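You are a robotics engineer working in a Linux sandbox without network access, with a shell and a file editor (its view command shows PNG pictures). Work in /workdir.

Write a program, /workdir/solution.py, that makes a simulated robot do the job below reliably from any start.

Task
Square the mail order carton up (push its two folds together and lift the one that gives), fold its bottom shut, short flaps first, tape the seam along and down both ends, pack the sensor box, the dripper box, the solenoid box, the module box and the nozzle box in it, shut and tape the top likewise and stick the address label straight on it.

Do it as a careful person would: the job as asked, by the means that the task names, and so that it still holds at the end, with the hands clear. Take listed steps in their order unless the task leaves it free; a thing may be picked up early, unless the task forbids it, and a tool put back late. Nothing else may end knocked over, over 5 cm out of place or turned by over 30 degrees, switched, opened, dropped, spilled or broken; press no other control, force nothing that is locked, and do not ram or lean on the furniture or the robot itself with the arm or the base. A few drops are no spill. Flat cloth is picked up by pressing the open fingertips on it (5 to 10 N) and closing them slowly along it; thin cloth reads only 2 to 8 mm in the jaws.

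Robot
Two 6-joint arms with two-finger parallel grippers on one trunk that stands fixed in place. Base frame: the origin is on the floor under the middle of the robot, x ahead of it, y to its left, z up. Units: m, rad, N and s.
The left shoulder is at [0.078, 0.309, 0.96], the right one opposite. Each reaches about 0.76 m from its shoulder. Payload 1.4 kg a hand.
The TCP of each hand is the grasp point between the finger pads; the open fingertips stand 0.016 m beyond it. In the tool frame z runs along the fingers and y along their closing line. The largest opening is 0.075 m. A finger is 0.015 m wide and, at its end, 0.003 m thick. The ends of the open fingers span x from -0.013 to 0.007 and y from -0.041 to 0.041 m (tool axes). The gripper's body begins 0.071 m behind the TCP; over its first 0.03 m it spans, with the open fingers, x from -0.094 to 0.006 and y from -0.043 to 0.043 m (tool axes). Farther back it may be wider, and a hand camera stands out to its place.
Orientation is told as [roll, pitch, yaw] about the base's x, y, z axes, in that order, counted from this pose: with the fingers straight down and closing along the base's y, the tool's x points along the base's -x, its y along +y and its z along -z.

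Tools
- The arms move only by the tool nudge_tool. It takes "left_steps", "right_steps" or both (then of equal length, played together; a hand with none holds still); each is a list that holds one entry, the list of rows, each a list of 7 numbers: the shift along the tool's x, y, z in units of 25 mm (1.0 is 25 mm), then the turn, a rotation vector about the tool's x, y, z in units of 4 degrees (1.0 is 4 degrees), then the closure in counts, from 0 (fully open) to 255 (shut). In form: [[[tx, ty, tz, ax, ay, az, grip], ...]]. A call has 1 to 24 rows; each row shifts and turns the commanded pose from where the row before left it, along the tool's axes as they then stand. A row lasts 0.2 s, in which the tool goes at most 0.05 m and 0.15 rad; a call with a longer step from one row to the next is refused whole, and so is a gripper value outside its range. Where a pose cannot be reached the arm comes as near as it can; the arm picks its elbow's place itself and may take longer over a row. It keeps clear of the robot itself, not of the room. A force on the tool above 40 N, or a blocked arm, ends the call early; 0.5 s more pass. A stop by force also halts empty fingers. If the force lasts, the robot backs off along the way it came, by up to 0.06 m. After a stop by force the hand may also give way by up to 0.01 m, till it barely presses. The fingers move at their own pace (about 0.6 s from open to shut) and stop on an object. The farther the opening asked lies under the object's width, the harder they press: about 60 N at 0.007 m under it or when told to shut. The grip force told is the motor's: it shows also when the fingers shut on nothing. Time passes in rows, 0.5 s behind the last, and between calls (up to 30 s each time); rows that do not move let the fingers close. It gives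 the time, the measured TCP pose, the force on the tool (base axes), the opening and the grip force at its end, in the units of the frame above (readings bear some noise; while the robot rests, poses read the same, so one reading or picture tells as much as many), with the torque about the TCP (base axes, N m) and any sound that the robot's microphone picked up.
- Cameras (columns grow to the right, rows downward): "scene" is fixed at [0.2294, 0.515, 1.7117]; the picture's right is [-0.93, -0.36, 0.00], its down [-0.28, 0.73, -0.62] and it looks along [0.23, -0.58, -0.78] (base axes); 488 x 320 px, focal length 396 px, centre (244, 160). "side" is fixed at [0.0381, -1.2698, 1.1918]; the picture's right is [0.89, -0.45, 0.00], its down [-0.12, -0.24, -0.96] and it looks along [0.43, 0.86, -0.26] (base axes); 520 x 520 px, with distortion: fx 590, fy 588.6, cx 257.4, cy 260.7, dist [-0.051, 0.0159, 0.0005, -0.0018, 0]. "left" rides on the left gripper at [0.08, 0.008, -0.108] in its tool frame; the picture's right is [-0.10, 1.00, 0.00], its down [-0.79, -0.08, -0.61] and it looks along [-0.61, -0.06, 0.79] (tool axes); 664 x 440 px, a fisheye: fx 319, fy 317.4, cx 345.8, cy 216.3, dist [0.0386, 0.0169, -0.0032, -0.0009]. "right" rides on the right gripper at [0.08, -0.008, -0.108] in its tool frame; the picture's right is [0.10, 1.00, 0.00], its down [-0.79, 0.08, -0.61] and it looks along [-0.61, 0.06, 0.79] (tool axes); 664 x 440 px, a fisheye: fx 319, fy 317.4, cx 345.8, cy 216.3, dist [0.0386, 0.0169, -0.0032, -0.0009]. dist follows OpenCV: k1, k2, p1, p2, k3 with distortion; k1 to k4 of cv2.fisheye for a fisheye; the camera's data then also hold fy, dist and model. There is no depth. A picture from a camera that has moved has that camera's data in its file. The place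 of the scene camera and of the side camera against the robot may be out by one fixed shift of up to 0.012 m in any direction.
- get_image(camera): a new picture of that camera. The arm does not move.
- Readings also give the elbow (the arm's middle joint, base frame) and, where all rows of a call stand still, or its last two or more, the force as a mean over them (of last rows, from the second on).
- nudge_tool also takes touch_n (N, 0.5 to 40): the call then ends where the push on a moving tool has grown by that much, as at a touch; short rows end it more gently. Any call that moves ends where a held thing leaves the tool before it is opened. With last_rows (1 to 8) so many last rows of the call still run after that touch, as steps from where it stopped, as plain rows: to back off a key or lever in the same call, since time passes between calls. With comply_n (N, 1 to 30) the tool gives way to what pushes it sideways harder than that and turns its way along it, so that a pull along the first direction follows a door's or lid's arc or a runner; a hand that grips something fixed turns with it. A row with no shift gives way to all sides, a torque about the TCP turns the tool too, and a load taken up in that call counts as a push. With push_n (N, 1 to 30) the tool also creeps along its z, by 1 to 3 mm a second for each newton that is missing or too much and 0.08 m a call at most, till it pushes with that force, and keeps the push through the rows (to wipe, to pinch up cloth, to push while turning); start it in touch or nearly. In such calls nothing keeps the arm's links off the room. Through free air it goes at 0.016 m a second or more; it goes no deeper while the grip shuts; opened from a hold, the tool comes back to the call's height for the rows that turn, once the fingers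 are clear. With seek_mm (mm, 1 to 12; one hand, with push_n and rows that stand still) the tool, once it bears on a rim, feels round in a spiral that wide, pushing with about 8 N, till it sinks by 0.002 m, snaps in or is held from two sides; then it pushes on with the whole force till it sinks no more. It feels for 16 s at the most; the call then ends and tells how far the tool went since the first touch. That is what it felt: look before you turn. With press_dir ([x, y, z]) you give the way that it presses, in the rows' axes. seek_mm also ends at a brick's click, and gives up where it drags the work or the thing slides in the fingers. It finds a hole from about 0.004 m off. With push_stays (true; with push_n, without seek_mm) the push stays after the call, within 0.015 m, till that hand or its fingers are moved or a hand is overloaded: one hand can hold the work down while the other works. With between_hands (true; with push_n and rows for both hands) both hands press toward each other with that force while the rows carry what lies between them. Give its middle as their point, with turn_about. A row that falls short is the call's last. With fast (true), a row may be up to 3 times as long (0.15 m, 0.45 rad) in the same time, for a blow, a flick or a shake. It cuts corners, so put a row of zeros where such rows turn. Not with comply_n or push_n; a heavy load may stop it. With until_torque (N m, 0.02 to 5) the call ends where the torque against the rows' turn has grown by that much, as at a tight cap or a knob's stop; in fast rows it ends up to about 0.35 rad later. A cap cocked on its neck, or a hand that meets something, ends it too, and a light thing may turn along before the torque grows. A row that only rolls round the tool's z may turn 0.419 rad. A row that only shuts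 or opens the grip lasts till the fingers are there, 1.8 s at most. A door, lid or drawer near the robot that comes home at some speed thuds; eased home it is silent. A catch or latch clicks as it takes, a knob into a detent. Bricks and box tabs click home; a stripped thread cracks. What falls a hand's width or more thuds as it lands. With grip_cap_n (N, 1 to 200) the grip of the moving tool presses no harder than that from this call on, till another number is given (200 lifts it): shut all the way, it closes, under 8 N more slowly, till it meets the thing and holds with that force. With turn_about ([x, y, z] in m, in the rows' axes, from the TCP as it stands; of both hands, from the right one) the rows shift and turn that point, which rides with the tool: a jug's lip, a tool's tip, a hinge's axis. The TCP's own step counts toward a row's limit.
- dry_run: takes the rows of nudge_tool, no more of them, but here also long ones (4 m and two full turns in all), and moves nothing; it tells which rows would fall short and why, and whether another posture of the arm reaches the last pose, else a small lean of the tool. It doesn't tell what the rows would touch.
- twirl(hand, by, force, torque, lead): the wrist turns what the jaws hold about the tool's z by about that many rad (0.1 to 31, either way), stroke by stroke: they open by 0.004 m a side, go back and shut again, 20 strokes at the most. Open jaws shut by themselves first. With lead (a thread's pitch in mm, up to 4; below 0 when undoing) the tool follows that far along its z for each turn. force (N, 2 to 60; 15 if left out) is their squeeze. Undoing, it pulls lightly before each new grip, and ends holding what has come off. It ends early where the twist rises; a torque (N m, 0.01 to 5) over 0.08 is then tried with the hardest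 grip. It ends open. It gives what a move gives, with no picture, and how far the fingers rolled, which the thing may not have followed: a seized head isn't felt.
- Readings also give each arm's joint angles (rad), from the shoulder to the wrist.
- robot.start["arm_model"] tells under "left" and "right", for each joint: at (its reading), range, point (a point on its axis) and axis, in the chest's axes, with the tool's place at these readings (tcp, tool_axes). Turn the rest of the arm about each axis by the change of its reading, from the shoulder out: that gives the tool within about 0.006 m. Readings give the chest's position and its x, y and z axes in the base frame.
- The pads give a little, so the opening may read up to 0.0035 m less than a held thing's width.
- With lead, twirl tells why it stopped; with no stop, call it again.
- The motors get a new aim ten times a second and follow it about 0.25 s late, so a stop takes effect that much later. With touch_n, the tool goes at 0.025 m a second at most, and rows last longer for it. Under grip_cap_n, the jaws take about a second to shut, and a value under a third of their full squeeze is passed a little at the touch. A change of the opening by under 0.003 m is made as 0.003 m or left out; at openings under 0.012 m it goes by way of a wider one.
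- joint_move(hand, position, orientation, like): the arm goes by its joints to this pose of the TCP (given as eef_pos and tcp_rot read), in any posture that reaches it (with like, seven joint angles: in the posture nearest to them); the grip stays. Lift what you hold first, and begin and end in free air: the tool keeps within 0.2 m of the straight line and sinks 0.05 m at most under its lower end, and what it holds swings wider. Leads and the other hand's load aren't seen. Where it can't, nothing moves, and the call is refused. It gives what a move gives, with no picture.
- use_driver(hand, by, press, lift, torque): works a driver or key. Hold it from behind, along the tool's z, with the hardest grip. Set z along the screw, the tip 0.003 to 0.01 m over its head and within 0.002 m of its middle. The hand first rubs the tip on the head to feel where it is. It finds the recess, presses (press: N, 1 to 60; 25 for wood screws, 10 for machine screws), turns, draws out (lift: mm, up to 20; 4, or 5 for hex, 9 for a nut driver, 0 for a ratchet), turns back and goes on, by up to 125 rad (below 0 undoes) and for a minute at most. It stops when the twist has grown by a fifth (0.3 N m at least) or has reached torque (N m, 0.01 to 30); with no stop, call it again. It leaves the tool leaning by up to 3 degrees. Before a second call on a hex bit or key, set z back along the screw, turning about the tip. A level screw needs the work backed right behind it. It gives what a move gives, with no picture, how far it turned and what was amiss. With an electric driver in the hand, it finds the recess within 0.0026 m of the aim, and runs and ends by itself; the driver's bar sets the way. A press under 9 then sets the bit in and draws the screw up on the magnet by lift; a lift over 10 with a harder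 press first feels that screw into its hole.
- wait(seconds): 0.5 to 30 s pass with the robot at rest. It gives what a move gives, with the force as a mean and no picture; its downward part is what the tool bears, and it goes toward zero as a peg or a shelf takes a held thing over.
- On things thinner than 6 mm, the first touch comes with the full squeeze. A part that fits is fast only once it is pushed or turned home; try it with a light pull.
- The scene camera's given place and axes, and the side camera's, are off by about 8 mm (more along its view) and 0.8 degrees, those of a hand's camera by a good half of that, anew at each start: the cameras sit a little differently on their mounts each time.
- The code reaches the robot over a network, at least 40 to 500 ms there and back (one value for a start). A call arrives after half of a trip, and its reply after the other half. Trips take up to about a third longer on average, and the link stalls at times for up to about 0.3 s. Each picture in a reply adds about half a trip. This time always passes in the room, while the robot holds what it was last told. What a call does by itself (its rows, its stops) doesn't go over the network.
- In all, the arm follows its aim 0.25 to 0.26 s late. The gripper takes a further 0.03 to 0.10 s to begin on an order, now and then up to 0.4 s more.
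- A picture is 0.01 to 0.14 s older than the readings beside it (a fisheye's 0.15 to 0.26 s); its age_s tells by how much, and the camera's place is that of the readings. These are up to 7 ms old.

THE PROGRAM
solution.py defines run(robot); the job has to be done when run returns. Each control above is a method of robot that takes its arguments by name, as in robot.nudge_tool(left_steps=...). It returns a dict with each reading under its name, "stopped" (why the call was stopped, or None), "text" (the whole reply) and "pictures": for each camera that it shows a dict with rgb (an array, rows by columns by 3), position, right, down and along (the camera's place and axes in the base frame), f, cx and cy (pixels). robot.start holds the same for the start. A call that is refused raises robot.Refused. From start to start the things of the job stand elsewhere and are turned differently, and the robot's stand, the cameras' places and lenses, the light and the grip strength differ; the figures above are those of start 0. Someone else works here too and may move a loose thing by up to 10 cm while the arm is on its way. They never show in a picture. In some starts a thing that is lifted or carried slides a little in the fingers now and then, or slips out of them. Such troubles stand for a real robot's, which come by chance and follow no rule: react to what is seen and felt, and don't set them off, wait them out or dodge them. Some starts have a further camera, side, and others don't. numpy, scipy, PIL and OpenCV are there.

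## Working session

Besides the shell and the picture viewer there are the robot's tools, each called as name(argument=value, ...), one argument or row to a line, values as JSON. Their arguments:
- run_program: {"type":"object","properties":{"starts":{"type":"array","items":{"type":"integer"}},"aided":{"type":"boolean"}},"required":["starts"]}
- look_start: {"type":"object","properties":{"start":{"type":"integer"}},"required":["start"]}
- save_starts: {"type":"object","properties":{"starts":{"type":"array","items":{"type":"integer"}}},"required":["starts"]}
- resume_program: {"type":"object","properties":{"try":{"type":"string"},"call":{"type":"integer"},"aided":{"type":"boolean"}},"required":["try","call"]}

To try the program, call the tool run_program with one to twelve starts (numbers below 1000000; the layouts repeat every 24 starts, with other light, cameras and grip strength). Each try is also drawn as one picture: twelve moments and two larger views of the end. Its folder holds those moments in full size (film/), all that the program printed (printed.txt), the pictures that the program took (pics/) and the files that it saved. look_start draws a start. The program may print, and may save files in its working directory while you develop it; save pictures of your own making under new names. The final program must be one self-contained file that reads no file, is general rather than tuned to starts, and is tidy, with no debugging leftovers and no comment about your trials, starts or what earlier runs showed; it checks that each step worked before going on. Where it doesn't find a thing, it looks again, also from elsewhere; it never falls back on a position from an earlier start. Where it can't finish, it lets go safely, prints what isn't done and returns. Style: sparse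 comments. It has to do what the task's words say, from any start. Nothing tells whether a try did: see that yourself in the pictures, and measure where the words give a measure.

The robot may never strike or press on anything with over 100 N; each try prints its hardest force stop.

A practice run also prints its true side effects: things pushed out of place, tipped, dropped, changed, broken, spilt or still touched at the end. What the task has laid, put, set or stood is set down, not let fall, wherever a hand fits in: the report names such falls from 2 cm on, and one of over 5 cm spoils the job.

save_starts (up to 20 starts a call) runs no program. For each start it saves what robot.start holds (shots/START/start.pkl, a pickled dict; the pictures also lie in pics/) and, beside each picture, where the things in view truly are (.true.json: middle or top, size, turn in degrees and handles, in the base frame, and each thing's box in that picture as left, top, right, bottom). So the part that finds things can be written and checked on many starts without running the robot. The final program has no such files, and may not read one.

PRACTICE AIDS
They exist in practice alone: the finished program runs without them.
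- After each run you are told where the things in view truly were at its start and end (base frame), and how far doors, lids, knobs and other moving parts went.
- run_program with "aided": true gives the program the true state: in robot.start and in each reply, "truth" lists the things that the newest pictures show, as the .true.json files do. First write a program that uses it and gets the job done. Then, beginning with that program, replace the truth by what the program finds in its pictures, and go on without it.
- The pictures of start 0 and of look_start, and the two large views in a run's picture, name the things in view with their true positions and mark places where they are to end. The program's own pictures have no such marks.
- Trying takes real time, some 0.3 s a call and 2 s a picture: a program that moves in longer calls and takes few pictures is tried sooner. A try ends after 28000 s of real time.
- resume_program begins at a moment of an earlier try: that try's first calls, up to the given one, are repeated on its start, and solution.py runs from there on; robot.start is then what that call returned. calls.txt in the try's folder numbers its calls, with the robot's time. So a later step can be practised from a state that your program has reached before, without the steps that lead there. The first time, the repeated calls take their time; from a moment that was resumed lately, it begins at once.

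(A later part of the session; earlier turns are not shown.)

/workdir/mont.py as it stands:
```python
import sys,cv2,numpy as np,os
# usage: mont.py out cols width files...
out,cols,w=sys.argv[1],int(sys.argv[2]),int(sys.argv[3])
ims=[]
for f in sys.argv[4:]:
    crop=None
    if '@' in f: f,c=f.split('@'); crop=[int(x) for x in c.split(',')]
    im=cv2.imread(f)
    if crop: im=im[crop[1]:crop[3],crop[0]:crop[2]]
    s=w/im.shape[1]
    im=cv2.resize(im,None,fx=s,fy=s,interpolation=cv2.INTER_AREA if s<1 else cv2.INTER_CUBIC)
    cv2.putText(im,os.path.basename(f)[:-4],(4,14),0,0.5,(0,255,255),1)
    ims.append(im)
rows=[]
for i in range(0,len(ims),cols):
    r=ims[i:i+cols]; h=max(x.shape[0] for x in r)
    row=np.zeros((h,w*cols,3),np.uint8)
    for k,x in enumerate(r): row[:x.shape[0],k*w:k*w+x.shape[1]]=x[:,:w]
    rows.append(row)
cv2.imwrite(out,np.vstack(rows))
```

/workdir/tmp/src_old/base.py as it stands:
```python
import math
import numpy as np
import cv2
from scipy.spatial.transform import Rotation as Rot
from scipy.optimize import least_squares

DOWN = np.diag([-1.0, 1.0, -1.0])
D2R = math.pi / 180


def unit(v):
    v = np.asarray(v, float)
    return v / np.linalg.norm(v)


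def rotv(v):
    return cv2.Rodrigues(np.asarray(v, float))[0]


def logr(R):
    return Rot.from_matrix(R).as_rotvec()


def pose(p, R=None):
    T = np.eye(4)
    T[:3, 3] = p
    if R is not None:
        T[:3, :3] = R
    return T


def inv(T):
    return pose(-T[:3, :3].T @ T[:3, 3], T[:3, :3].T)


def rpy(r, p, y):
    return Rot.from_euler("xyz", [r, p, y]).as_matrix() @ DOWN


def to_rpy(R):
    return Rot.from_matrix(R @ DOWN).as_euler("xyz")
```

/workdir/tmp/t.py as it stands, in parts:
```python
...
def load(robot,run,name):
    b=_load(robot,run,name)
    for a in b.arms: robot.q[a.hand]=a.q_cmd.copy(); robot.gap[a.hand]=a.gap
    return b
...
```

```bash
cd /workdir
for r in 053_start0 054_start0 056_start0 060_start0 004_start0 004_start3; do echo $r $(stat -c '%y' runs/$r/solution.py | cut -c9-19) $(stat -c '%y' runs/$r/film.png | cut -c9-19) $(tail -1 runs/$r/calls.txt); done; ls -l --time-style=full-iso runs/053_start0/ck_* | awk '{print $7,$9}' | sort; ls runs | head -20 | tr '\n' ' '; cat tmp/fit1.py tmp/fit2.py tmp/fit3.py | head -230
```

```text
053_start0 03 09:03:27 01 00:00:00 387 733.5 s get_image
054_start0 03 09:29:52 01 00:00:00 544 1035.5 s get_image
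056_start0 03 09:58:13 01 00:00:00 621 1186.7 s get_image
060_start0 03 10:23:07 01 00:00:00 674 1300.9 s get_image
004_start0 03 03:25:32 01 00:00:00 146 114.2 s get_image
004_start3 03 03:25:31 01 00:00:00 146 122.6 s get_image
09:05:45.627440916 runs/053_start0/ck_clear.pkl
09:06:02.314349761 runs/053_start0/ck_flat.pkl
09:07:09.881334174 runs/053_start0/ck_up.pkl
09:10:33.042702424 runs/053_start0/ck_long.pkl
09:13:26.475518047 runs/053_start0/ck_taped.pkl
09:14:46.290070600 runs/053_start0/ck_flipped.pkl
09:15:21.143631872 runs/053_start0/ck_module.pkl
09:15:49.863055940 runs/053_start0/ck_nozzle.pkl
003_start0 004_start0 004_start3 005_start0 006_start0 007_start0 008_start0 009_start0 010_start0 011_start0 012_start0 013_start0 014_start0 015_start0 016_start0 017_start0 018_start0 019_start0 020_start0 021_start0 import pickle,sys,time
for f in ('base','kin','cam','carton'): exec(open(f'src/{f}.py').read())
np.set_printoptions(precision=3,suppress=True,linewidth=200)
def find_edges(v,uv,n,L):
    t=np.arange(-L-4,L+4.01,0.5)
    tan=np.stack([n[:,1],-n[:,0]],1)
    img=v.rgb.astype(np.float32)
    prof=np.mean([v.sample(img,uv[:,None]+n[:,None]*t[None,:,None]+tan[:,None]*k) for k in (-1.5,0,1.5)],0)
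    s=(prof[...,0]-prof[...,2])/(prof.sum(-1)+30)
    lum=prof.mean(-1)
    ins=s[:,:-16]*0.5+s[:,2:-14]*0.5; out=s[:,16:]*0.5+s[:,14:-2]*0.5
    lin=prof[...,0]-prof[...,2]
    g=lin[:,6:-10]-lin[:,10:-6]
    ok=(ins>0.07)&(out<-0.03)&(lum[:,16:]>60)
    g2=np.where(ok,g,0)
    k=g2.argmax(1); r=np.arange(len(k)); good=(g2[r,k]>10)&(k>0)&(k<g.shape[1]-1)
    k=np.clip(k,1,g.shape[1]-2); a,b,c=g[r,k-1],g[r,k],g[r,k+1]
    good&=(b>=a)&(b>=c)
    return t[8:-8][k]+0.5*np.clip(0.5*(a-c)/np.minimum(a-2*b+c,-1e-6),-1,1),good
def dT(x): return pose(x[:3],rotv(x[3:]))
def fit_cam(v,poses,halves):
    T0=v.T.copy(); x=np.zeros(6)
    for L in (50,30,15,8,4,3,3):
        v.T=T0@dT(x)
        idx,pts,uv,n=outline(v,poses,halves,0.005)
        d,good=find_edges(v,uv,n,L)
        P=place(poses,idx,pts)[good]; tgt=(uv+n*d[:,None])[good]; n=n[good]
        if good.sum()<20: return None
        f=lambda x: np.r_[((v.project(P,T0@dT(x))-tgt)*n).sum(1)/max(L/6,0.5),x[:3]/0.02,x[3:]/0.08]
        s=least_squares(f,x,loss='soft_l1'); x=s.x
    v.T=T0@dT(x)
    cov=np.linalg.inv(s.jac.T@s.jac)
    return x,np.sqrt(np.diag(cov)),good.sum(),np.std(s.fun[:-6])*0.5,(P,tgt,n)
if __name__=='__main__':
  for s,cy in ((0,-0.195),(3,-0.245)):
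    st,L=pickle.load(open(f'runs/004_start{s}/log.pkl','rb'))
    poses,halves=carton_plates(pose([0.53,cy,TABLE+CARD/2]),2.2*D2R,[0]*4,[0]*4)
    out=[];ims=[]
    for i,e in enumerate(L):
        for h in SIDE:
            v=View(e['pic'][h]); q=joints_of(h,e['w'][h+'_joint angles'])
            if i==0: print(h,(inv(fk(h,q))@v.T)[:3].round(4).tolist())
            r=fit_cam(v,poses,halves)
            if r is None: continue
            if s==0 and i<8: print(i,h,r[0]*1e3,r[1]*1e3,r[2],round(r[3],2))
            out.append((i,h,q,r))
            if i<3:
                im=v.rgb[...,::-1].copy()
                for p in outline(v,poses,halves,0.005)[2]: im[int(p[1]+.5),int(p[0]+.5)]=(0,255,0)
                ims.append(im)
    pickle.dump(out,open(f'tmp/fit{s}.pkl','wb'))
    if s==0: cv2.imwrite('tmp/m.png',np.vstack([np.hstack(ims[0:2]),np.hstack(ims[4:6])]))
__name__='x'
exec(open('tmp/fit1.py').read())
def mount(h):
    s=SIDE[h]
    al=unit([-0.61,-0.06*s,0.79]); r=unit([-0.098*s,0.995,0]); r=unit(r-al*(r@al))
    return pose([0.08,0.008*s,-0.108],np.array([r,np.cross(al,r),al]).T)
def grav(h,q):
    pts,axes,T=chain(h,q)
    ms=[(1,(pts[1]+pts[2])/2,1.0),(2,(pts[2]*0.55+pts[3]*0.45),1.0),(3,(pts[3]+pts[4])/2,0.45),(4,pts[4],0.4),(5,pts[4]+T[:3,2]*0.07,0.65)]
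    tau=np.zeros(6)
    for j,p,m in ms:
        for k in range(j+1): tau[k]+=np.cross(p-pts[k],[0,0,-9.81*m])@axes[k]
    return tau
def model(h,q,g,sg,x,use):
    dq=x[:6].copy()
    if 'g' in use: dq=dq+x[12:18]*g
    if 'b' in use: dq=dq+x[18:24]*sg
    if 's' in use: dq=dq+x[24:30]*np.tanh(g/0.1)
    if 'k' in use: dq=dq+x[30:36]*(q-[0,0.6,0,-1.2,0,0])
    T=fk(h,q+dq)@mount(h)@dT(x[6:12])
    if 'B' in use: 
        b=pose([0.06,0.3*SIDE[h],0.92]); T=b@dT(x[36:42])@inv(b)@T
    return T
sig=np.r_[[0.05]*6,[0.003]*3,[0.008]*3,[0.01]*6,[0.01]*6,[0.01]*6,[0.02]*6,[0.003]*3,[0.005]*3]
for s,cy in ((0,-0.195),(3,-0.245)):
  st,L=pickle.load(open(f'runs/004_start{s}/log.pkl','rb'))
  poses,halves=carton_plates(pose([0.53,cy,TABLE+CARD/2]),2.2*D2R,[0]*4,[0]*4)
  out=pickle.load(open(f'tmp/fit{s}.pkl','rb'))
  for h in SIDE:
    D=[];prev=None
    for i,e in enumerate(L):
        q=joints_of(h,e['w'][h+'_joint angles']); sg=np.clip((e['q'][h]-q)/0.015,-1,1)
        D.append([View(e['pic'][h]),q,grav(h,q),sg,None])
    for i,hh,q,r in out:
        if hh==h and r[3]<0.4 and np.abs(r[0][:3]).max()<0.03: D[i][4]=r[4]
    def solve(use):
        f=lambda x: np.concatenate([((v.project(m[0],model(h,q,g,sg,x,use))-m[1])*m[2]).sum(1)[::3] for v,q,g,sg,m in D if m is not None]+[x/sig])
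        r=least_squares(f,np.zeros(42),loss='soft_l1',max_nfev=15); return r.x,np.median(np.abs(r.fun[:-42]))*1.48
    x,e=solve('g')
    for d in D:
        v=d[0]; v.T=model(h,d[1],d[2],d[3],x,'g')
        idx,pts,uv,n=outline(v,poses,halves,0.005); dd,good=find_edges(v,uv,n,6)
        d[4]=(place(poses,idx,pts)[good],(uv+n*dd[:,None])[good],n[good]) if good.sum()>20 else None
    for use in ('','g','gb','gs','gk','gB','gbskB'):
        x,e=solve(use); print(s,h,use,'rms px',round(e,2), 'off',(x[:6]*1e3).round(0),'cam',(x[6:12]*1e3).round(1),*[(x[12+6*k:18+6*k]*1e3).round(1) for k,c in enumerate('gbskB') if c in use])
src=open('tmp/fit2.py').read().split('sig=np')[0]
exec(src)
def model(h,q,g,sg,x,cam=True):
    dq=x[:6]+x[12:18]*g+x[18:24]*sg
    T=fk(h,q+dq)
    b=pose([0.06,0.3*SIDE[h],0.92]); T=b@dT(x[24:30])@inv(b)@T@pose(x[30:33])
    return T@mount(h)@dT(x[6:12]) if cam else T
x0=np.zeros(33); x0[18:24]=[-0.005,-0.001,-0.0006,-0.0013,-0.0015,-0.0015]; x0[15:17]=0.01
sig=np.r_[[0.05]*6,[0.003]*3,[0.005]*3,[0.003]*6,[0.002]*6,[0.02]*3,[0.02]*3,[1e-5]*3]
for s,cy in ((0,-0.195),(3,-0.245)):
  st,L=pickle.load(open(f'runs/004_start{s}/log.pkl','rb'))
  poses,halves=carton_plates(pose([0.53,cy,TABLE+CARD/2]),2.2*D2R,[0]*4,[0]*4)
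  out=pickle.load(open(f'tmp/fit{s}.pkl','rb'))
  for h in SIDE:
    D=[];prev=None
    for i,e in enumerate(L):
        q=joints_of(h,e['w'][h+'_joint angles']); sg=np.clip((e['q'][h]-q)/np.array([0.004]+[0.015]*5),-1,1)
        D.append([View(e['pic'][h]),q,grav(h,q),sg,None])
    for i,hh,q,r in out:
        if hh==h and r[3]<0.4 and np.abs(r[0][:3]).max()<0.03: D[i][4]=r[4]
    x=x0
    for L_ in (8,4,3,0):
        f=lambda x: np.concatenate([((v.project(m[0][::3],model(h,q,g,sg,x))-m[1][::3])*m[2][::3]).sum(1) for v,q,g,sg,m in D if m is not None]+[(x-x0)/sig])
        r=least_squares(f,x,loss='soft_l1',max_nfev=15); x=r.x; e=np.median(np.abs(r.fun[:-33]))*1.48
        if L_:
          for d in D:
            v=d[0]; v.T=model(h,d[1],d[2],d[3],x)
            idx,pts,uv,n=outline(v,poses,halves,0.005); dd,good=find_edges(v,uv,n,L_)
            d[4]=(place(poses,idx,pts)[good],(uv+n*dd[:,None])[good],n[good]) if good.sum()>20 else None
    print(s,h,'rms',round(e,2),*[(x[6*k:6*k+6]*1e3).round(1) for k in range(5)])
    E=np.array([model(h,q,g,sg,x,False)[:3,3]-fk(h,q)[:3,3] for v,q,g,sg,m in D]); print('  tcp err mean',E.mean(0)*1e3,'std',E.std(0)*1e3)
    q=joints_of(h,st['arm_model'][h]['at']); print('  at start', (model(h,q,grav(h,q),q*0,x,False)-fk(h,q))[:3,3]*1e3)
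    for p in ([0.45,-0.1,0.77],[0.35,0.3*SIDE[h],0.8]):
        q=ik(h,pose(p,rpy(0,-0.2,0)))[0]; print('  at',p, (model(h,q,grav(h,q),q*0,x,False)-fk(h,q))[:3,3]*1e3)
    pickle.dump(x,open(f'tmp/cal{s}{h}.pkl','wb'))
```

```bash
cd /workdir && python3 mont.py tmp/m.png 4 400 $(for s in 1 2 4 6 7 8 9 11 16 18 22 23; do ls shots/$s/pics/*scene.png; done); python3 - <<'E'
import pickle,numpy as np
np.set_printoptions(precision=2,suppress=True)
for s in range(24):
    st=pickle.load(open(f'/workdir/shots/{s}/start.pkl','rb')); p=st['pictures']
    print(s,np.array(p['scene']['position']),p['scene']['rgb'].shape[:2],round(p['scene']['f']),p['scene'].get('model'),'| side',np.array(p['side']['position']),p['side']['rgb'].shape[:2],round(p['side']['f']),'|',p['left']['rgb'].shape[:2],round(p['left']['f']),p['left'].get('model'))
E
```

```text
0 [0.23 0.52 1.71] (320, 488) 396 None | side [ 0.04 -1.27  1.19] (520, 520) 590 | (440, 664) 319 fisheye
1 [ 0.42 -0.75  1.68] (320, 488) 333 None | side [-0.17 -0.84  1.16] (520, 520) 403 | (440, 664) 319 fisheye
2 [0.36 0.57 1.66] (320, 488) 398 None | side [-0.   -0.78  1.16] (520, 520) 513 | (440, 664) 319 fisheye
3 [0.23 0.53 1.7 ] (320, 488) 402 None | side [ 0.04 -0.95  1.06] (520, 520) 389 | (440, 664) 319 fisheye
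4 [ 0.15 -0.81  1.46] (320, 488) 411 None | side [ 0.01 -1.29  1.11] (520, 520) 605 | (440, 664) 319 fisheye
5 [ 0.13 -1.06  1.66] (320, 488) 440 None | side [-0.4  -2.04  1.33] (520, 520) 658 | (440, 664) 319 fisheye
6 [0.2  0.57 1.66] (320, 488) 414 None | side [ 0.35 -0.86  1.3 ] (520, 520) 407 | (440, 664) 319 fisheye
7 [ 0.76 -0.65  1.48] (320, 488) 346 None | side [ 0.06 -0.87  1.05] (520, 520) 402 | (440, 664) 319 fisheye
8 [ 0.22 -0.69  1.51] (320, 488) 402 None | side [-0.55 -1.81  1.63] (520, 520) 658 | (440, 664) 319 fisheye
9 [ 0.23 -0.66  1.6 ] (320, 488) 432 None | side [ 0.14 -1.23  1.3 ] (520, 520) 658 | (440, 664) 319 fisheye
10 [-0.01 -0.98  1.68] (320, 488) 440 None | side [ 0.03 -0.88  1.09] (520, 520) 460 | (440, 664) 319 fisheye
11 [0.21 0.58 1.72] (320, 488) 389 None | side [ 0.16 -1.27  1.18] (520, 520) 597 | (440, 664) 319 fisheye
12 [ 0.05 -0.68  1.43] (320, 488) 440 None | side [-0.1  -1.55  1.27] (520, 520) 658 | (440, 664) 319 fisheye
13 [ 0.41 -0.61  1.6 ] (320, 488) 389 None | side [-0.13 -0.62  1.21] (520, 520) 433 | (440, 664) 319 fisheye
14 [-0.04 -1.33  1.93] (320, 488) 440 None | side [-0.02 -0.83  1.14] (520, 520) 438 | (440, 664) 319 fisheye
15 [0.19 0.66 1.7 ] (320, 488) 440 None | side [ 0.09 -0.88  1.15] (520, 520) 436 | (440, 664) 319 fisheye
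16 [ 0.35 -0.7   1.45] (320, 488) 388 None | side [0.02 0.88 1.08] (520, 520) 657 | (440, 664) 319 fisheye
17 [ 0.4  -0.86  1.47] (320, 488) 348 None | side [-0.14 -0.75  1.26] (520, 520) 393 | (440, 664) 319 fisheye
18 [ 0.05 -1.2   2.01] (320, 488) 440 None | side [0.22 0.72 1.23] (520, 520) 475 | (440, 664) 319 fisheye
19 [ 0.11 -0.98  1.84] (320, 488) 440 None | side [ 0.   -0.94  1.17] (520, 520) 391 | (440, 664) 319 fisheye
20 [ 0.47 -0.9   1.45] (320, 488) 371 None | side [-0.14 -0.79  1.15] (520, 520) 385 | (440, 664) 319 fisheye
21 [ 0.19 -0.82  1.95] (320, 488) 440 None | side [ 0.1  -0.89  1.24] (520, 520) 437 | (440, 664) 319 fisheye
22 [-0.07  0.32  1.62] (320, 488) 433 None | side [ 0.23 -1.01  1.16] (520, 520) 404 | (440, 664) 319 fisheye
23 [0.27 0.58 1.65] (320, 488) 430 None | side [ 0.16 -0.95  1.11] (520, 520) 432 | (440, 664) 319 fisheye
```

View /workdir/tmp/m.png

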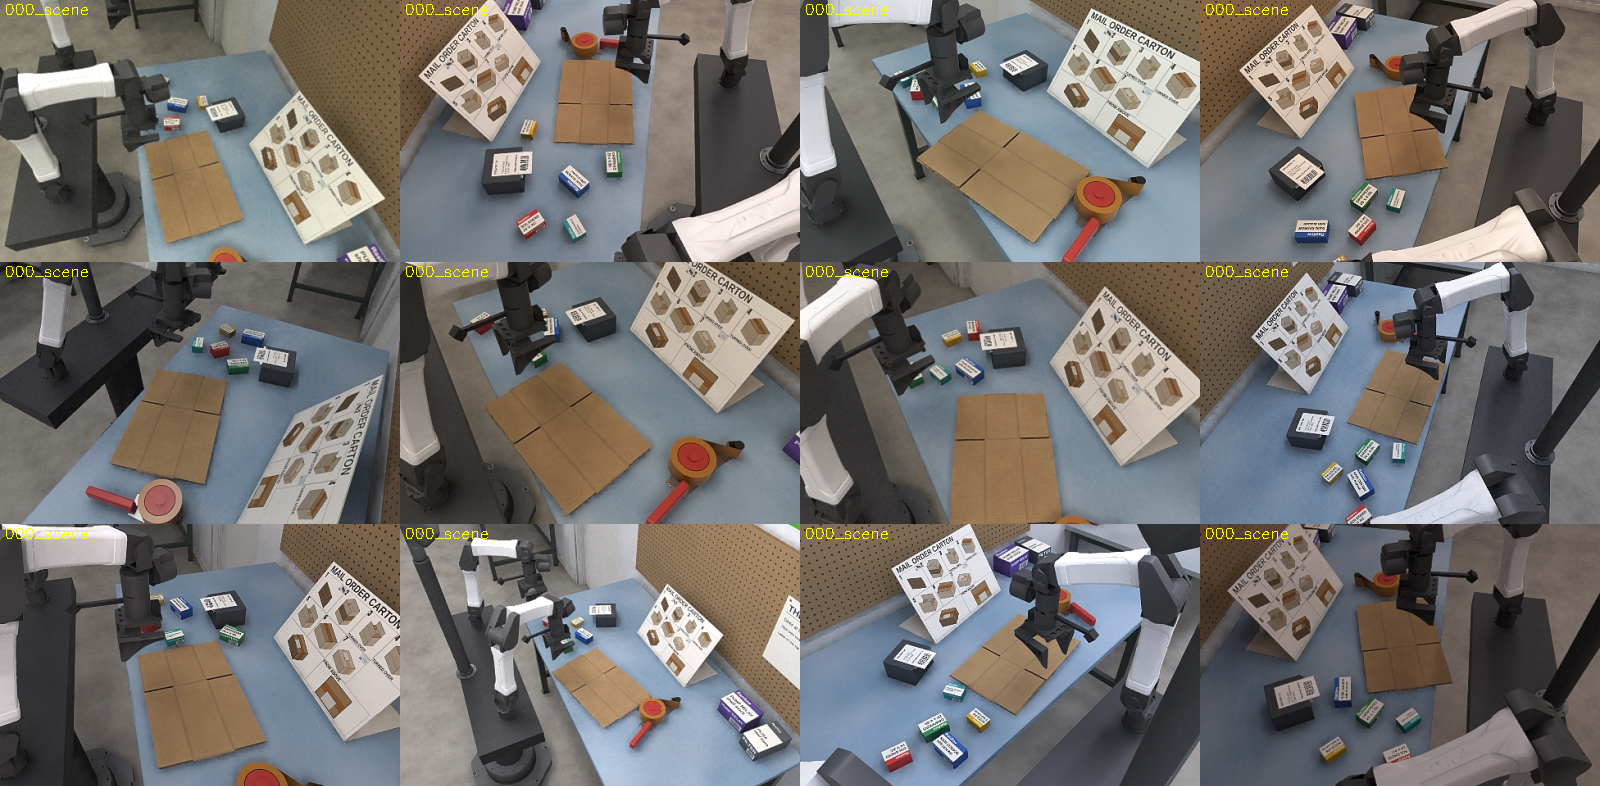

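```bash
cd /workdir && python3 - <<'E'
import json,glob,pickle,numpy as np
np.set_printoptions(precision=1,suppress=True,linewidth=200)
names=set()
for s in range(24):
    T={t['name']:t for f in glob.glob(f'/workdir/shots/{s}/pics/*.true.json') for t in json.load(open(f))['things']}
    oth=[(n,t['centre'],t.get('size'),t.get('yaw'),t.get('tilt')) for n,t in T.items() if 'carton' not in n and n.split()[-1]!='box' and 'label' not in n]
    names|=set(T)
    print(s,' '.join('%s %s %s'%(n[:8],np.round(c[:2],2).tolist(),y) for n,c,sz,y,ti in oth))
print([n for n in names if 'carton' not in n])
for s in range(24):
    T={t['name']:t for f in glob.glob(f'/workdir/shots/{s}/pics/*.true.json') for t in json.load(open(f))['things']}
    for n in ('leaflet','red tape gun'):
        if n in T and s<8: print(T[n])
for s in (0,3):
    for h in ('left','right'): print(pickle.load(open(f'tmp/cal{s}{h}.pkl','rb'))[:30]*1e3)
E
```

```text
0 
1 
2 
3 
4 
5 
6 
7 
8 
9 
10 
11 
12 
13 
14 
15 
16 
17 
18 
19 
20 
21 
22 
23 
['nozzle box', 'solenoid box', 'address label', 'dripper box', 'module box', 'sensor box', 'label feeder']
[ -0.4  -1.9  28.   38.  -12.7 -73.4  -1.   -0.5  -0.7  -5.1   1.4   1.   -0.    0.4  -0.8   9.    9.9  -0.   -2.5  -1.7  -1.1  -1.4  -1.6  -1.9  13.9   4.1  -1.1  -4.8 -12.5  -0.1]
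[ -5.4   4.2 -17.2  44.3 -24.5 -18.4   1.8   0.9  -2.6  -3.5  -2.8  -3.3   0.    0.1   0.4   7.5  13.7   0.   -3.1  -0.7  -0.7  -1.7  -2.3  -0.6   4.6  -0.7  -7.6  -2.9 -14.1  -0.9]
[  -1.3   24.1  -33.5   72.7   46.5 -113.5   -0.6   -3.    -2.4    7.     2.1    1.1   -0.     0.6    1.5    8.    11.2    0.    -2.9   -1.1   -0.    -0.7   -1.3   -1.9   10.5   18.8   -5.2   -1.9
  -16.2   -0.2]
[  5.1   4.8   9.1 -51.5  26.7  29.5   2.    2.5  -5.3   0.6  -1.   -1.2  -0.    0.9   0.1   7.   14.8   0.   -3.2  -0.6  -0.3  -1.2  -1.8  -1.3 -12.1   1.1  -0.8  -0.8 -24.5   0.8]
```

```bash
cd /workdir && wc -l src/*.py && cat mk.sh && cat src/base.py src/kin.py src/cam.py src/carton.py
```

```text
   48 src/aid.py
  358 src/arm.py
   91 src/base.py
   59 src/cam.py
  123 src/carton.py
   79 src/dev.py
  831 src/job.py
   68 src/kin.py
 1657 total
#!/bin/bash
cd /workdir; cat src/base.py src/kin.py src/cam.py src/carton.py src/arm.py src/aid.py src/job.py src/dev.py $1 > solution.py; python3 -c "import solution"
import itertools
import math

import cv2
import numpy as np
from scipy.optimize import least_squares
from scipy.spatial.transform import Rotation as Rot

D2R = math.pi / 180
EX, EY, EZ = np.eye(3)
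DOWN = np.diag([-1.0, 1.0, -1.0])


class Failed(Exception):
    pass


def norm(v):
    return np.linalg.norm(v, axis=-1)


def unit(v):
    v = np.asarray(v, float)
    return v / norm(v)[..., None]


def rotv(v):
    return cv2.Rodrigues(np.asarray(v, float))[0]


def logr(R):
    return Rot.from_matrix(R).as_rotvec()


def turn(axis, angle):
    angle = np.asarray(angle, float)
    R = np.zeros(angle.shape + (3, 3))
    i, j = (axis + 1) % 3, (axis + 2) % 3
    R[..., axis, axis] = 1
    R[..., i, i] = R[..., j, j] = np.cos(angle)
    R[..., j, i] = np.sin(angle)
    R[..., i, j] = -R[..., j, i]
    return R


def rx(a):
    return turn(0, a)


def ry(a):
    return turn(1, a)


def rz(a):
    return turn(2, a)


def pose(p, R=np.eye(3)):
    p = np.asarray(p, float)
    T = np.zeros(np.broadcast_shapes(p.shape[:-1], R.shape[:-2]) + (4, 4))
    T[..., :3, :3], T[..., :3, 3], T[..., 3, 3] = R, p, 1
    return T


def inv(T):
    R = np.swapaxes(T[..., :3, :3], -1, -2)
    return pose(-(R @ T[..., :3, 3:])[..., 0], R)


def apply(T, p):
    return np.asarray(p, float) @ T[:3, :3].T + T[:3, 3]


def small(x):
    return pose(x[:3], rotv(x[3:6]))


def between(A, B, t):
    return pose(A[:3, 3] + (B[:3, 3] - A[:3, 3]) * t, A[:3, :3] @ rotv(logr(A[:3, :3].T @ B[:3, :3]) * t))


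def apart(A, B):
    return norm(A[:3, 3] - B[:3, 3]), norm(logr(A[:3, :3].T @ B[:3, :3]))


def wrap(a, period=2 * math.pi):
    return (a + period / 2) % period - period / 2


def grid(*axes):
    return np.array(list(itertools.product(*axes)), float).T


# ---------------------------------------------------------------- kinematics
SIDE = {"left": 1.0, "right": -1.0}
UPPER, FORE, FORE_UP, WRIST, HAND, HAND_OFF, TIP = 0.264, 0.245, 0.06, 0.074, 0.1663, 0.044, 0.016
Q_LO = np.array([-2.5, -1.536, -1.30, -3.107, -1.536, -2.059])
Q_HI = np.array([2.5, 2.059, 1.484, -0.035, 1.536, 2.059])


def joints_of(hand, angles):
    a, s = angles, -SIDE[hand]
    return np.array([s * a[0], a[1], a[3] - math.pi / 2, a[4] - math.pi / 2, s * (a[5] - math.pi / 2), s * a[6]])


def chain(hand, q):
    """Points on the six joint axes, the axes, and the tool pose."""
    R0 = rz(q[..., 0])
    R1 = R0 @ ry(q[..., 1])
    R2 = R1 @ ry(q[..., 2])
    R3 = R2 @ ry(q[..., 3])
    R = R3 @ rx(-q[..., 4]) @ rz(-q[..., 5]) @ DOWN
    p0 = np.array([0.06, 0.3 * SIDE[hand], 0.96]) + 0 * R0[..., 0]
    p1 = p0 + 0.02 * R0[..., 0]
    p2 = p1 + UPPER * R1[..., 2]
    p3 = p2 + FORE * R2[..., 0] + FORE_UP * R2[..., 2]
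    p4 = p3 - WRIST * R3[..., 2]
    n = R0[..., 1]
    return (np.stack([p0, p1, p2, p3, p4, p4], -2), np.stack([R0[..., 2], n, n, n, -R3[..., 0], R[..., 2]], -2),
            pose(p4 + HAND * R[..., 2] + HAND_OFF * R[..., 0], R))


def fk(hand, q):
    return chain(hand, q)[2]


def ik(hand, T):
    """Joint angles for a tool pose, and how much farther the arm could stretch."""
    R = T[..., :3, :3]
    w = T[..., :3, 3] - HAND * R[..., 2] - HAND_OFF * R[..., 0] - [0.06, 0.3 * SIDE[hand], 0.96]
    q0 = np.arctan2(w[..., 1], w[..., 0])
    M = rz(-q0) @ R @ DOWN
    tilt = wrap(np.arctan2(M[..., 0, 2], M[..., 2, 2]) + 1) - 1
    q4 = np.arcsin(np.clip(M[..., 1, 2], -1, 1))
    q5 = -np.arctan2(M[..., 1, 0], M[..., 1, 1])
    r = np.hypot(w[..., 0], w[..., 1]) - 0.02 + WRIST * np.sin(tilt)
    z = w[..., 2] + WRIST * np.cos(tilt)
    fore, d = math.hypot(FORE, FORE_UP), np.hypot(r, z)
    bend = np.arccos(np.clip((d * d - UPPER ** 2 - fore ** 2) / (2 * UPPER * fore), -1, 1))
    q1 = np.arctan2(r, z) - np.arctan2(fore * np.sin(bend), UPPER + fore * np.cos(bend))
    q2 = bend - math.atan2(FORE, FORE_UP)
    return np.stack([q0, q1, q2, tilt - q1 - q2, q4, q5], -1), UPPER + fore - d


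def frame(z, x=None, y=None):
    """Tool axes with the fingers along z and the x (or y) axis as near as can be to the given one."""
    z = unit(z)
    y = unit(np.cross(z, x if y is None else np.cross(y, z)))
    z = z + 0 * y
    return np.stack([np.cross(y, z), y, z], -1)


def aimed(heading, lean, roll=0.0):
    """Tool axes that lean from straight down toward a heading, rolled from the camera's being underneath."""
    return rz(heading) @ ry(-np.asarray(lean, float)) @ DOWN @ rz(roll)


def tip_pose(tip, R):
    return pose(np.asarray(tip, float) - TIP * R[..., 2], R)


# ---------------------------------------------------------------- cameras
class View:
    """One picture with its camera model; T is the camera's pose (x right, y down, z along)."""

    def __init__(self, pic):
        self.rgb = pic["rgb"]
        self.h, self.w = self.rgb.shape[:2]
        self.f = np.array([pic["f"], pic.get("fy", pic["f"])], float)
        self.c = np.array([pic["cx"], pic["cy"]], float)
        self.model = pic.get("model")
        self.dist = np.array(pic.get("dist", [0] * 5), float)
        u, _, vt = np.linalg.svd(np.array([pic["right"], pic["down"], pic["along"]], float).T)
        self.T = pose(pic["position"], u @ vt)

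    def _bend(self, th):
        k, t2 = self.dist, th * th
        return th * (1 + t2 * (k[0] + t2 * (k[1] + t2 * (k[2] + t2 * k[3]))))

    def project(self, pts, T=None):
        T = self.T if T is None else T
        p = (np.asarray(pts, float) - T[:3, 3]) @ T[:3, :3]
        if self.model == "fisheye":
            r = np.hypot(p[..., 0], p[..., 1]) + 1e-12
            xy = p[..., :2] * (self._bend(np.minimum(np.arctan2(r, p[..., 2]), 1.7)) / r)[..., None]
        else:
            xy = p[..., :2] / np.maximum(p[..., 2:], 1e-3)
            r2 = np.minimum((xy ** 2).sum(-1, keepdims=True), 2.0)
            xy = xy * (1 + r2 * (self.dist[0] + r2 * self.dist[1]))
        return xy * self.f + self.c

    def rays(self, uv):
        xy = (np.asarray(uv, float) - self.c) / self.f
        if self.model == "fisheye":
            rd = np.linalg.norm(xy, axis=-1, keepdims=True) + 1e-12
            th = rd.copy()
            for _ in range(8):
                th = th * rd / self._bend(th)
            d = np.concatenate([xy / rd * np.sin(th), np.cos(th)], -1)
        else:
            und = xy
            for _ in range(5):
                r2 = (und ** 2).sum(-1, keepdims=True)
                und = xy / (1 + r2 * (self.dist[0] + r2 * self.dist[1]))
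            d = np.concatenate([und, np.ones_like(und[..., :1])], -1)
            d /= np.linalg.norm(d, axis=-1, keepdims=True)
        return d @ self.T[:3, :3].T

    def on_plane(self, uv, z):
        d = self.rays(uv)
        return self.T[:3, 3] + d * ((z - self.T[2, 3]) / np.minimum(d[..., 2:], -1e-3))

    def sample(self, img, uv, border=0):
        uv = np.asarray(uv, np.float32)
        flat = uv.reshape(-1, 2) if uv.ndim != 3 else None
        m = uv if flat is None else flat[None]
        out = cv2.remap(img, m[..., 0], m[..., 1], cv2.INTER_LINEAR, borderValue=(border,) * 3)
        return out if flat is None else out[0].reshape(uv.shape[:-1] + img.shape[2:])


# ---------------------------------------------------------------- the carton's shape
TABLE = 0.74
LONG, WIDE, CARD = 0.24, 0.17, 0.0035
HIGH_LONG, HIGH_SHORT, FLAP, SLOT = 0.0505, 0.047, 0.0865, 0.002
WALLS = ("front", "right", "back", "left")


def wall_frames(shear):
    """Wall frames in the carton's frame: x from bottom to top, z inward, origin on the card's mid-plane."""
    c, s = math.cos(shear), math.sin(shear)
    corners = np.array([[0, LONG / 2, 0], [0, -LONG / 2, 0], [0, -LONG / 2 - WIDE * c, WIDE * s],
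                        [0, LONG / 2 - WIDE * c, WIDE * s]]) + [0, 0, CARD / 2]
    frames = []
    for i, turn in enumerate((0, -shear, math.pi, math.pi - shear)):
        R = rx(turn)
        frames.append(pose((corners[i] + corners[(i + 1) % 4]) / 2 - R[:, 2] * CARD / 2, R))
    return frames


def carton_plates(T, shear, bottom, top):
    """Poses and half sizes of the four walls, the four bottom flaps and the four top flaps."""
    poses, halves = [None] * 12, [None] * 12
    for i, W in enumerate(wall_frames(shear)):
        W = T @ W
        high, half = (HIGH_SHORT, WIDE / 2) if i % 2 else (HIGH_LONG, LONG / 2)
        poses[i], halves[i] = W, (high, half, CARD / 2)
        for k, end, angle in ((4, -1, bottom[i]), (8, 1, top[i])):
            R = ry(-end * angle)
            poses[k + i] = W @ pose(np.array([end * high, 0, 0]) + end * FLAP / 2 * R[:, 0], R)
            halves[k + i] = (FLAP / 2, half - SLOT, CARD / 2)
    return np.array(poses), np.array(halves)


class Carton:
    """Its frame lies in the front wall: x runs from bottom to top, y along the seams, z toward the back wall."""

    def __init__(self, T, shear=2 * D2R, flaps=np.zeros((2, 4))):
        self.T, self.shear, self.flaps = T, shear, np.array(flaps, float)

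    def but(self, **changes):
        return Carton(**{"T": self.T, "shear": self.shear, "flaps": self.flaps, **changes})

    def plates(self):
        return carton_plates(self.T, self.shear, *self.flaps)

    def boxes(self, without=()):
        return [box for i, box in enumerate(zip(*self.plates())) if i not in without]

    @property
    def middle(self):
        return self.T @ pose([0, -WIDE / 2 * math.cos(self.shear), CARD / 2 + WIDE / 2 * math.sin(self.shear)])

    def folded(self, end, walls, angle):
        flaps = self.flaps.copy()
        flaps[end, list(walls)] = angle
        return self.but(flaps=flaps)

    def on_flap(self, end, wall, radius, along=0.0, off=0.0):
        """A point on the outer face of a flap, counted from its crease."""
        return apply(self.plates()[0][4 + 4 * end + wall], [(2 * end - 1) * (radius - FLAP / 2), along, -CARD / 2 - off])

    @property
    def upper(self):
        return int(self.T[2, 0] > 0)

    def moved(self, M):
        self.T = M @ self.T


def hit_depth(origin, dirs, poses, halves):
    """Distance along each ray to each box (inf where it misses)."""
    o = np.einsum("bij,bi->bj", poses[:, :3, :3], origin - poses[:, :3, 3])
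    d = np.einsum("ni,bij->nbj", dirs, poses[:, :3, :3])
    d = np.where(np.abs(d) < 1e-9, 1e-9, d)
    a, b = (-halves - o) / d, (halves - o) / d
    near, far = np.minimum(a, b).max(-1), np.maximum(a, b).min(-1)
    return np.where((near <= far) & (far > 0), np.maximum(near, 0), np.inf)


def edge_samples(halves, step):
    """Points along the boxes' edges: box index, place and direction in the box's frame."""
    idx, pts, dirs = [], [], []
    for b, h in enumerate(halves):
        for a in range(3):
            if h[a] < 0.005:
                continue
            n = max(2, int(2 * h[a] / step))
            for s1 in (-1, 1):
                for s2 in (-1, 1):
                    p = np.zeros((n, 3))
                    p[:, a] = (np.arange(n) + 0.5) / n * 2 - 1
                    p[:, (a + 1) % 3], p[:, (a + 2) % 3] = s1, s2
                    pts.append(p * h)
                    dirs.append(np.tile(np.eye(3)[a], (n, 1)))
                    idx += [b] * n
    return np.array(idx), np.vstack(pts), np.vstack(dirs)


def place(poses, idx, pts):
    return np.einsum("nij,nj->ni", poses[idx, :3, :3], pts) + poses[idx, :3, 3]


def outline(view, poses, halves, step=0.008):
    """Edge samples that lie on the boxes' silhouette in this view, with their outward picture normals."""
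    idx, pts, dirs = edge_samples(halves, step)
    P = place(poses, idx, pts)
    uv = view.project(P)
    tan = view.project(place(poses, idx, pts + dirs * 0.002)) - uv
    size = np.linalg.norm(tan, axis=1)
    keep = (uv[:, 0] > 6) & (uv[:, 0] < view.w - 7) & (uv[:, 1] > 6) & (uv[:, 1] < view.h - 7) & (size > 0.15)
    idx, pts, uv, tan = idx[keep], pts[keep], uv[keep], tan[keep] / size[keep, None]
    n = np.stack([-tan[:, 1], tan[:, 0]], 1)
    eye = view.T[:3, 3]

    def covered(off):
        return np.isfinite(hit_depth(eye, view.rays(uv + n * off), poses, halves)).any(1)

    plus, minus = covered(0.1) | covered(3.0), covered(-0.1) | covered(-3.0)
    keep = plus != minus
    n[plus] *= -1
    return idx[keep], pts[keep], uv[keep], n[keep]
```

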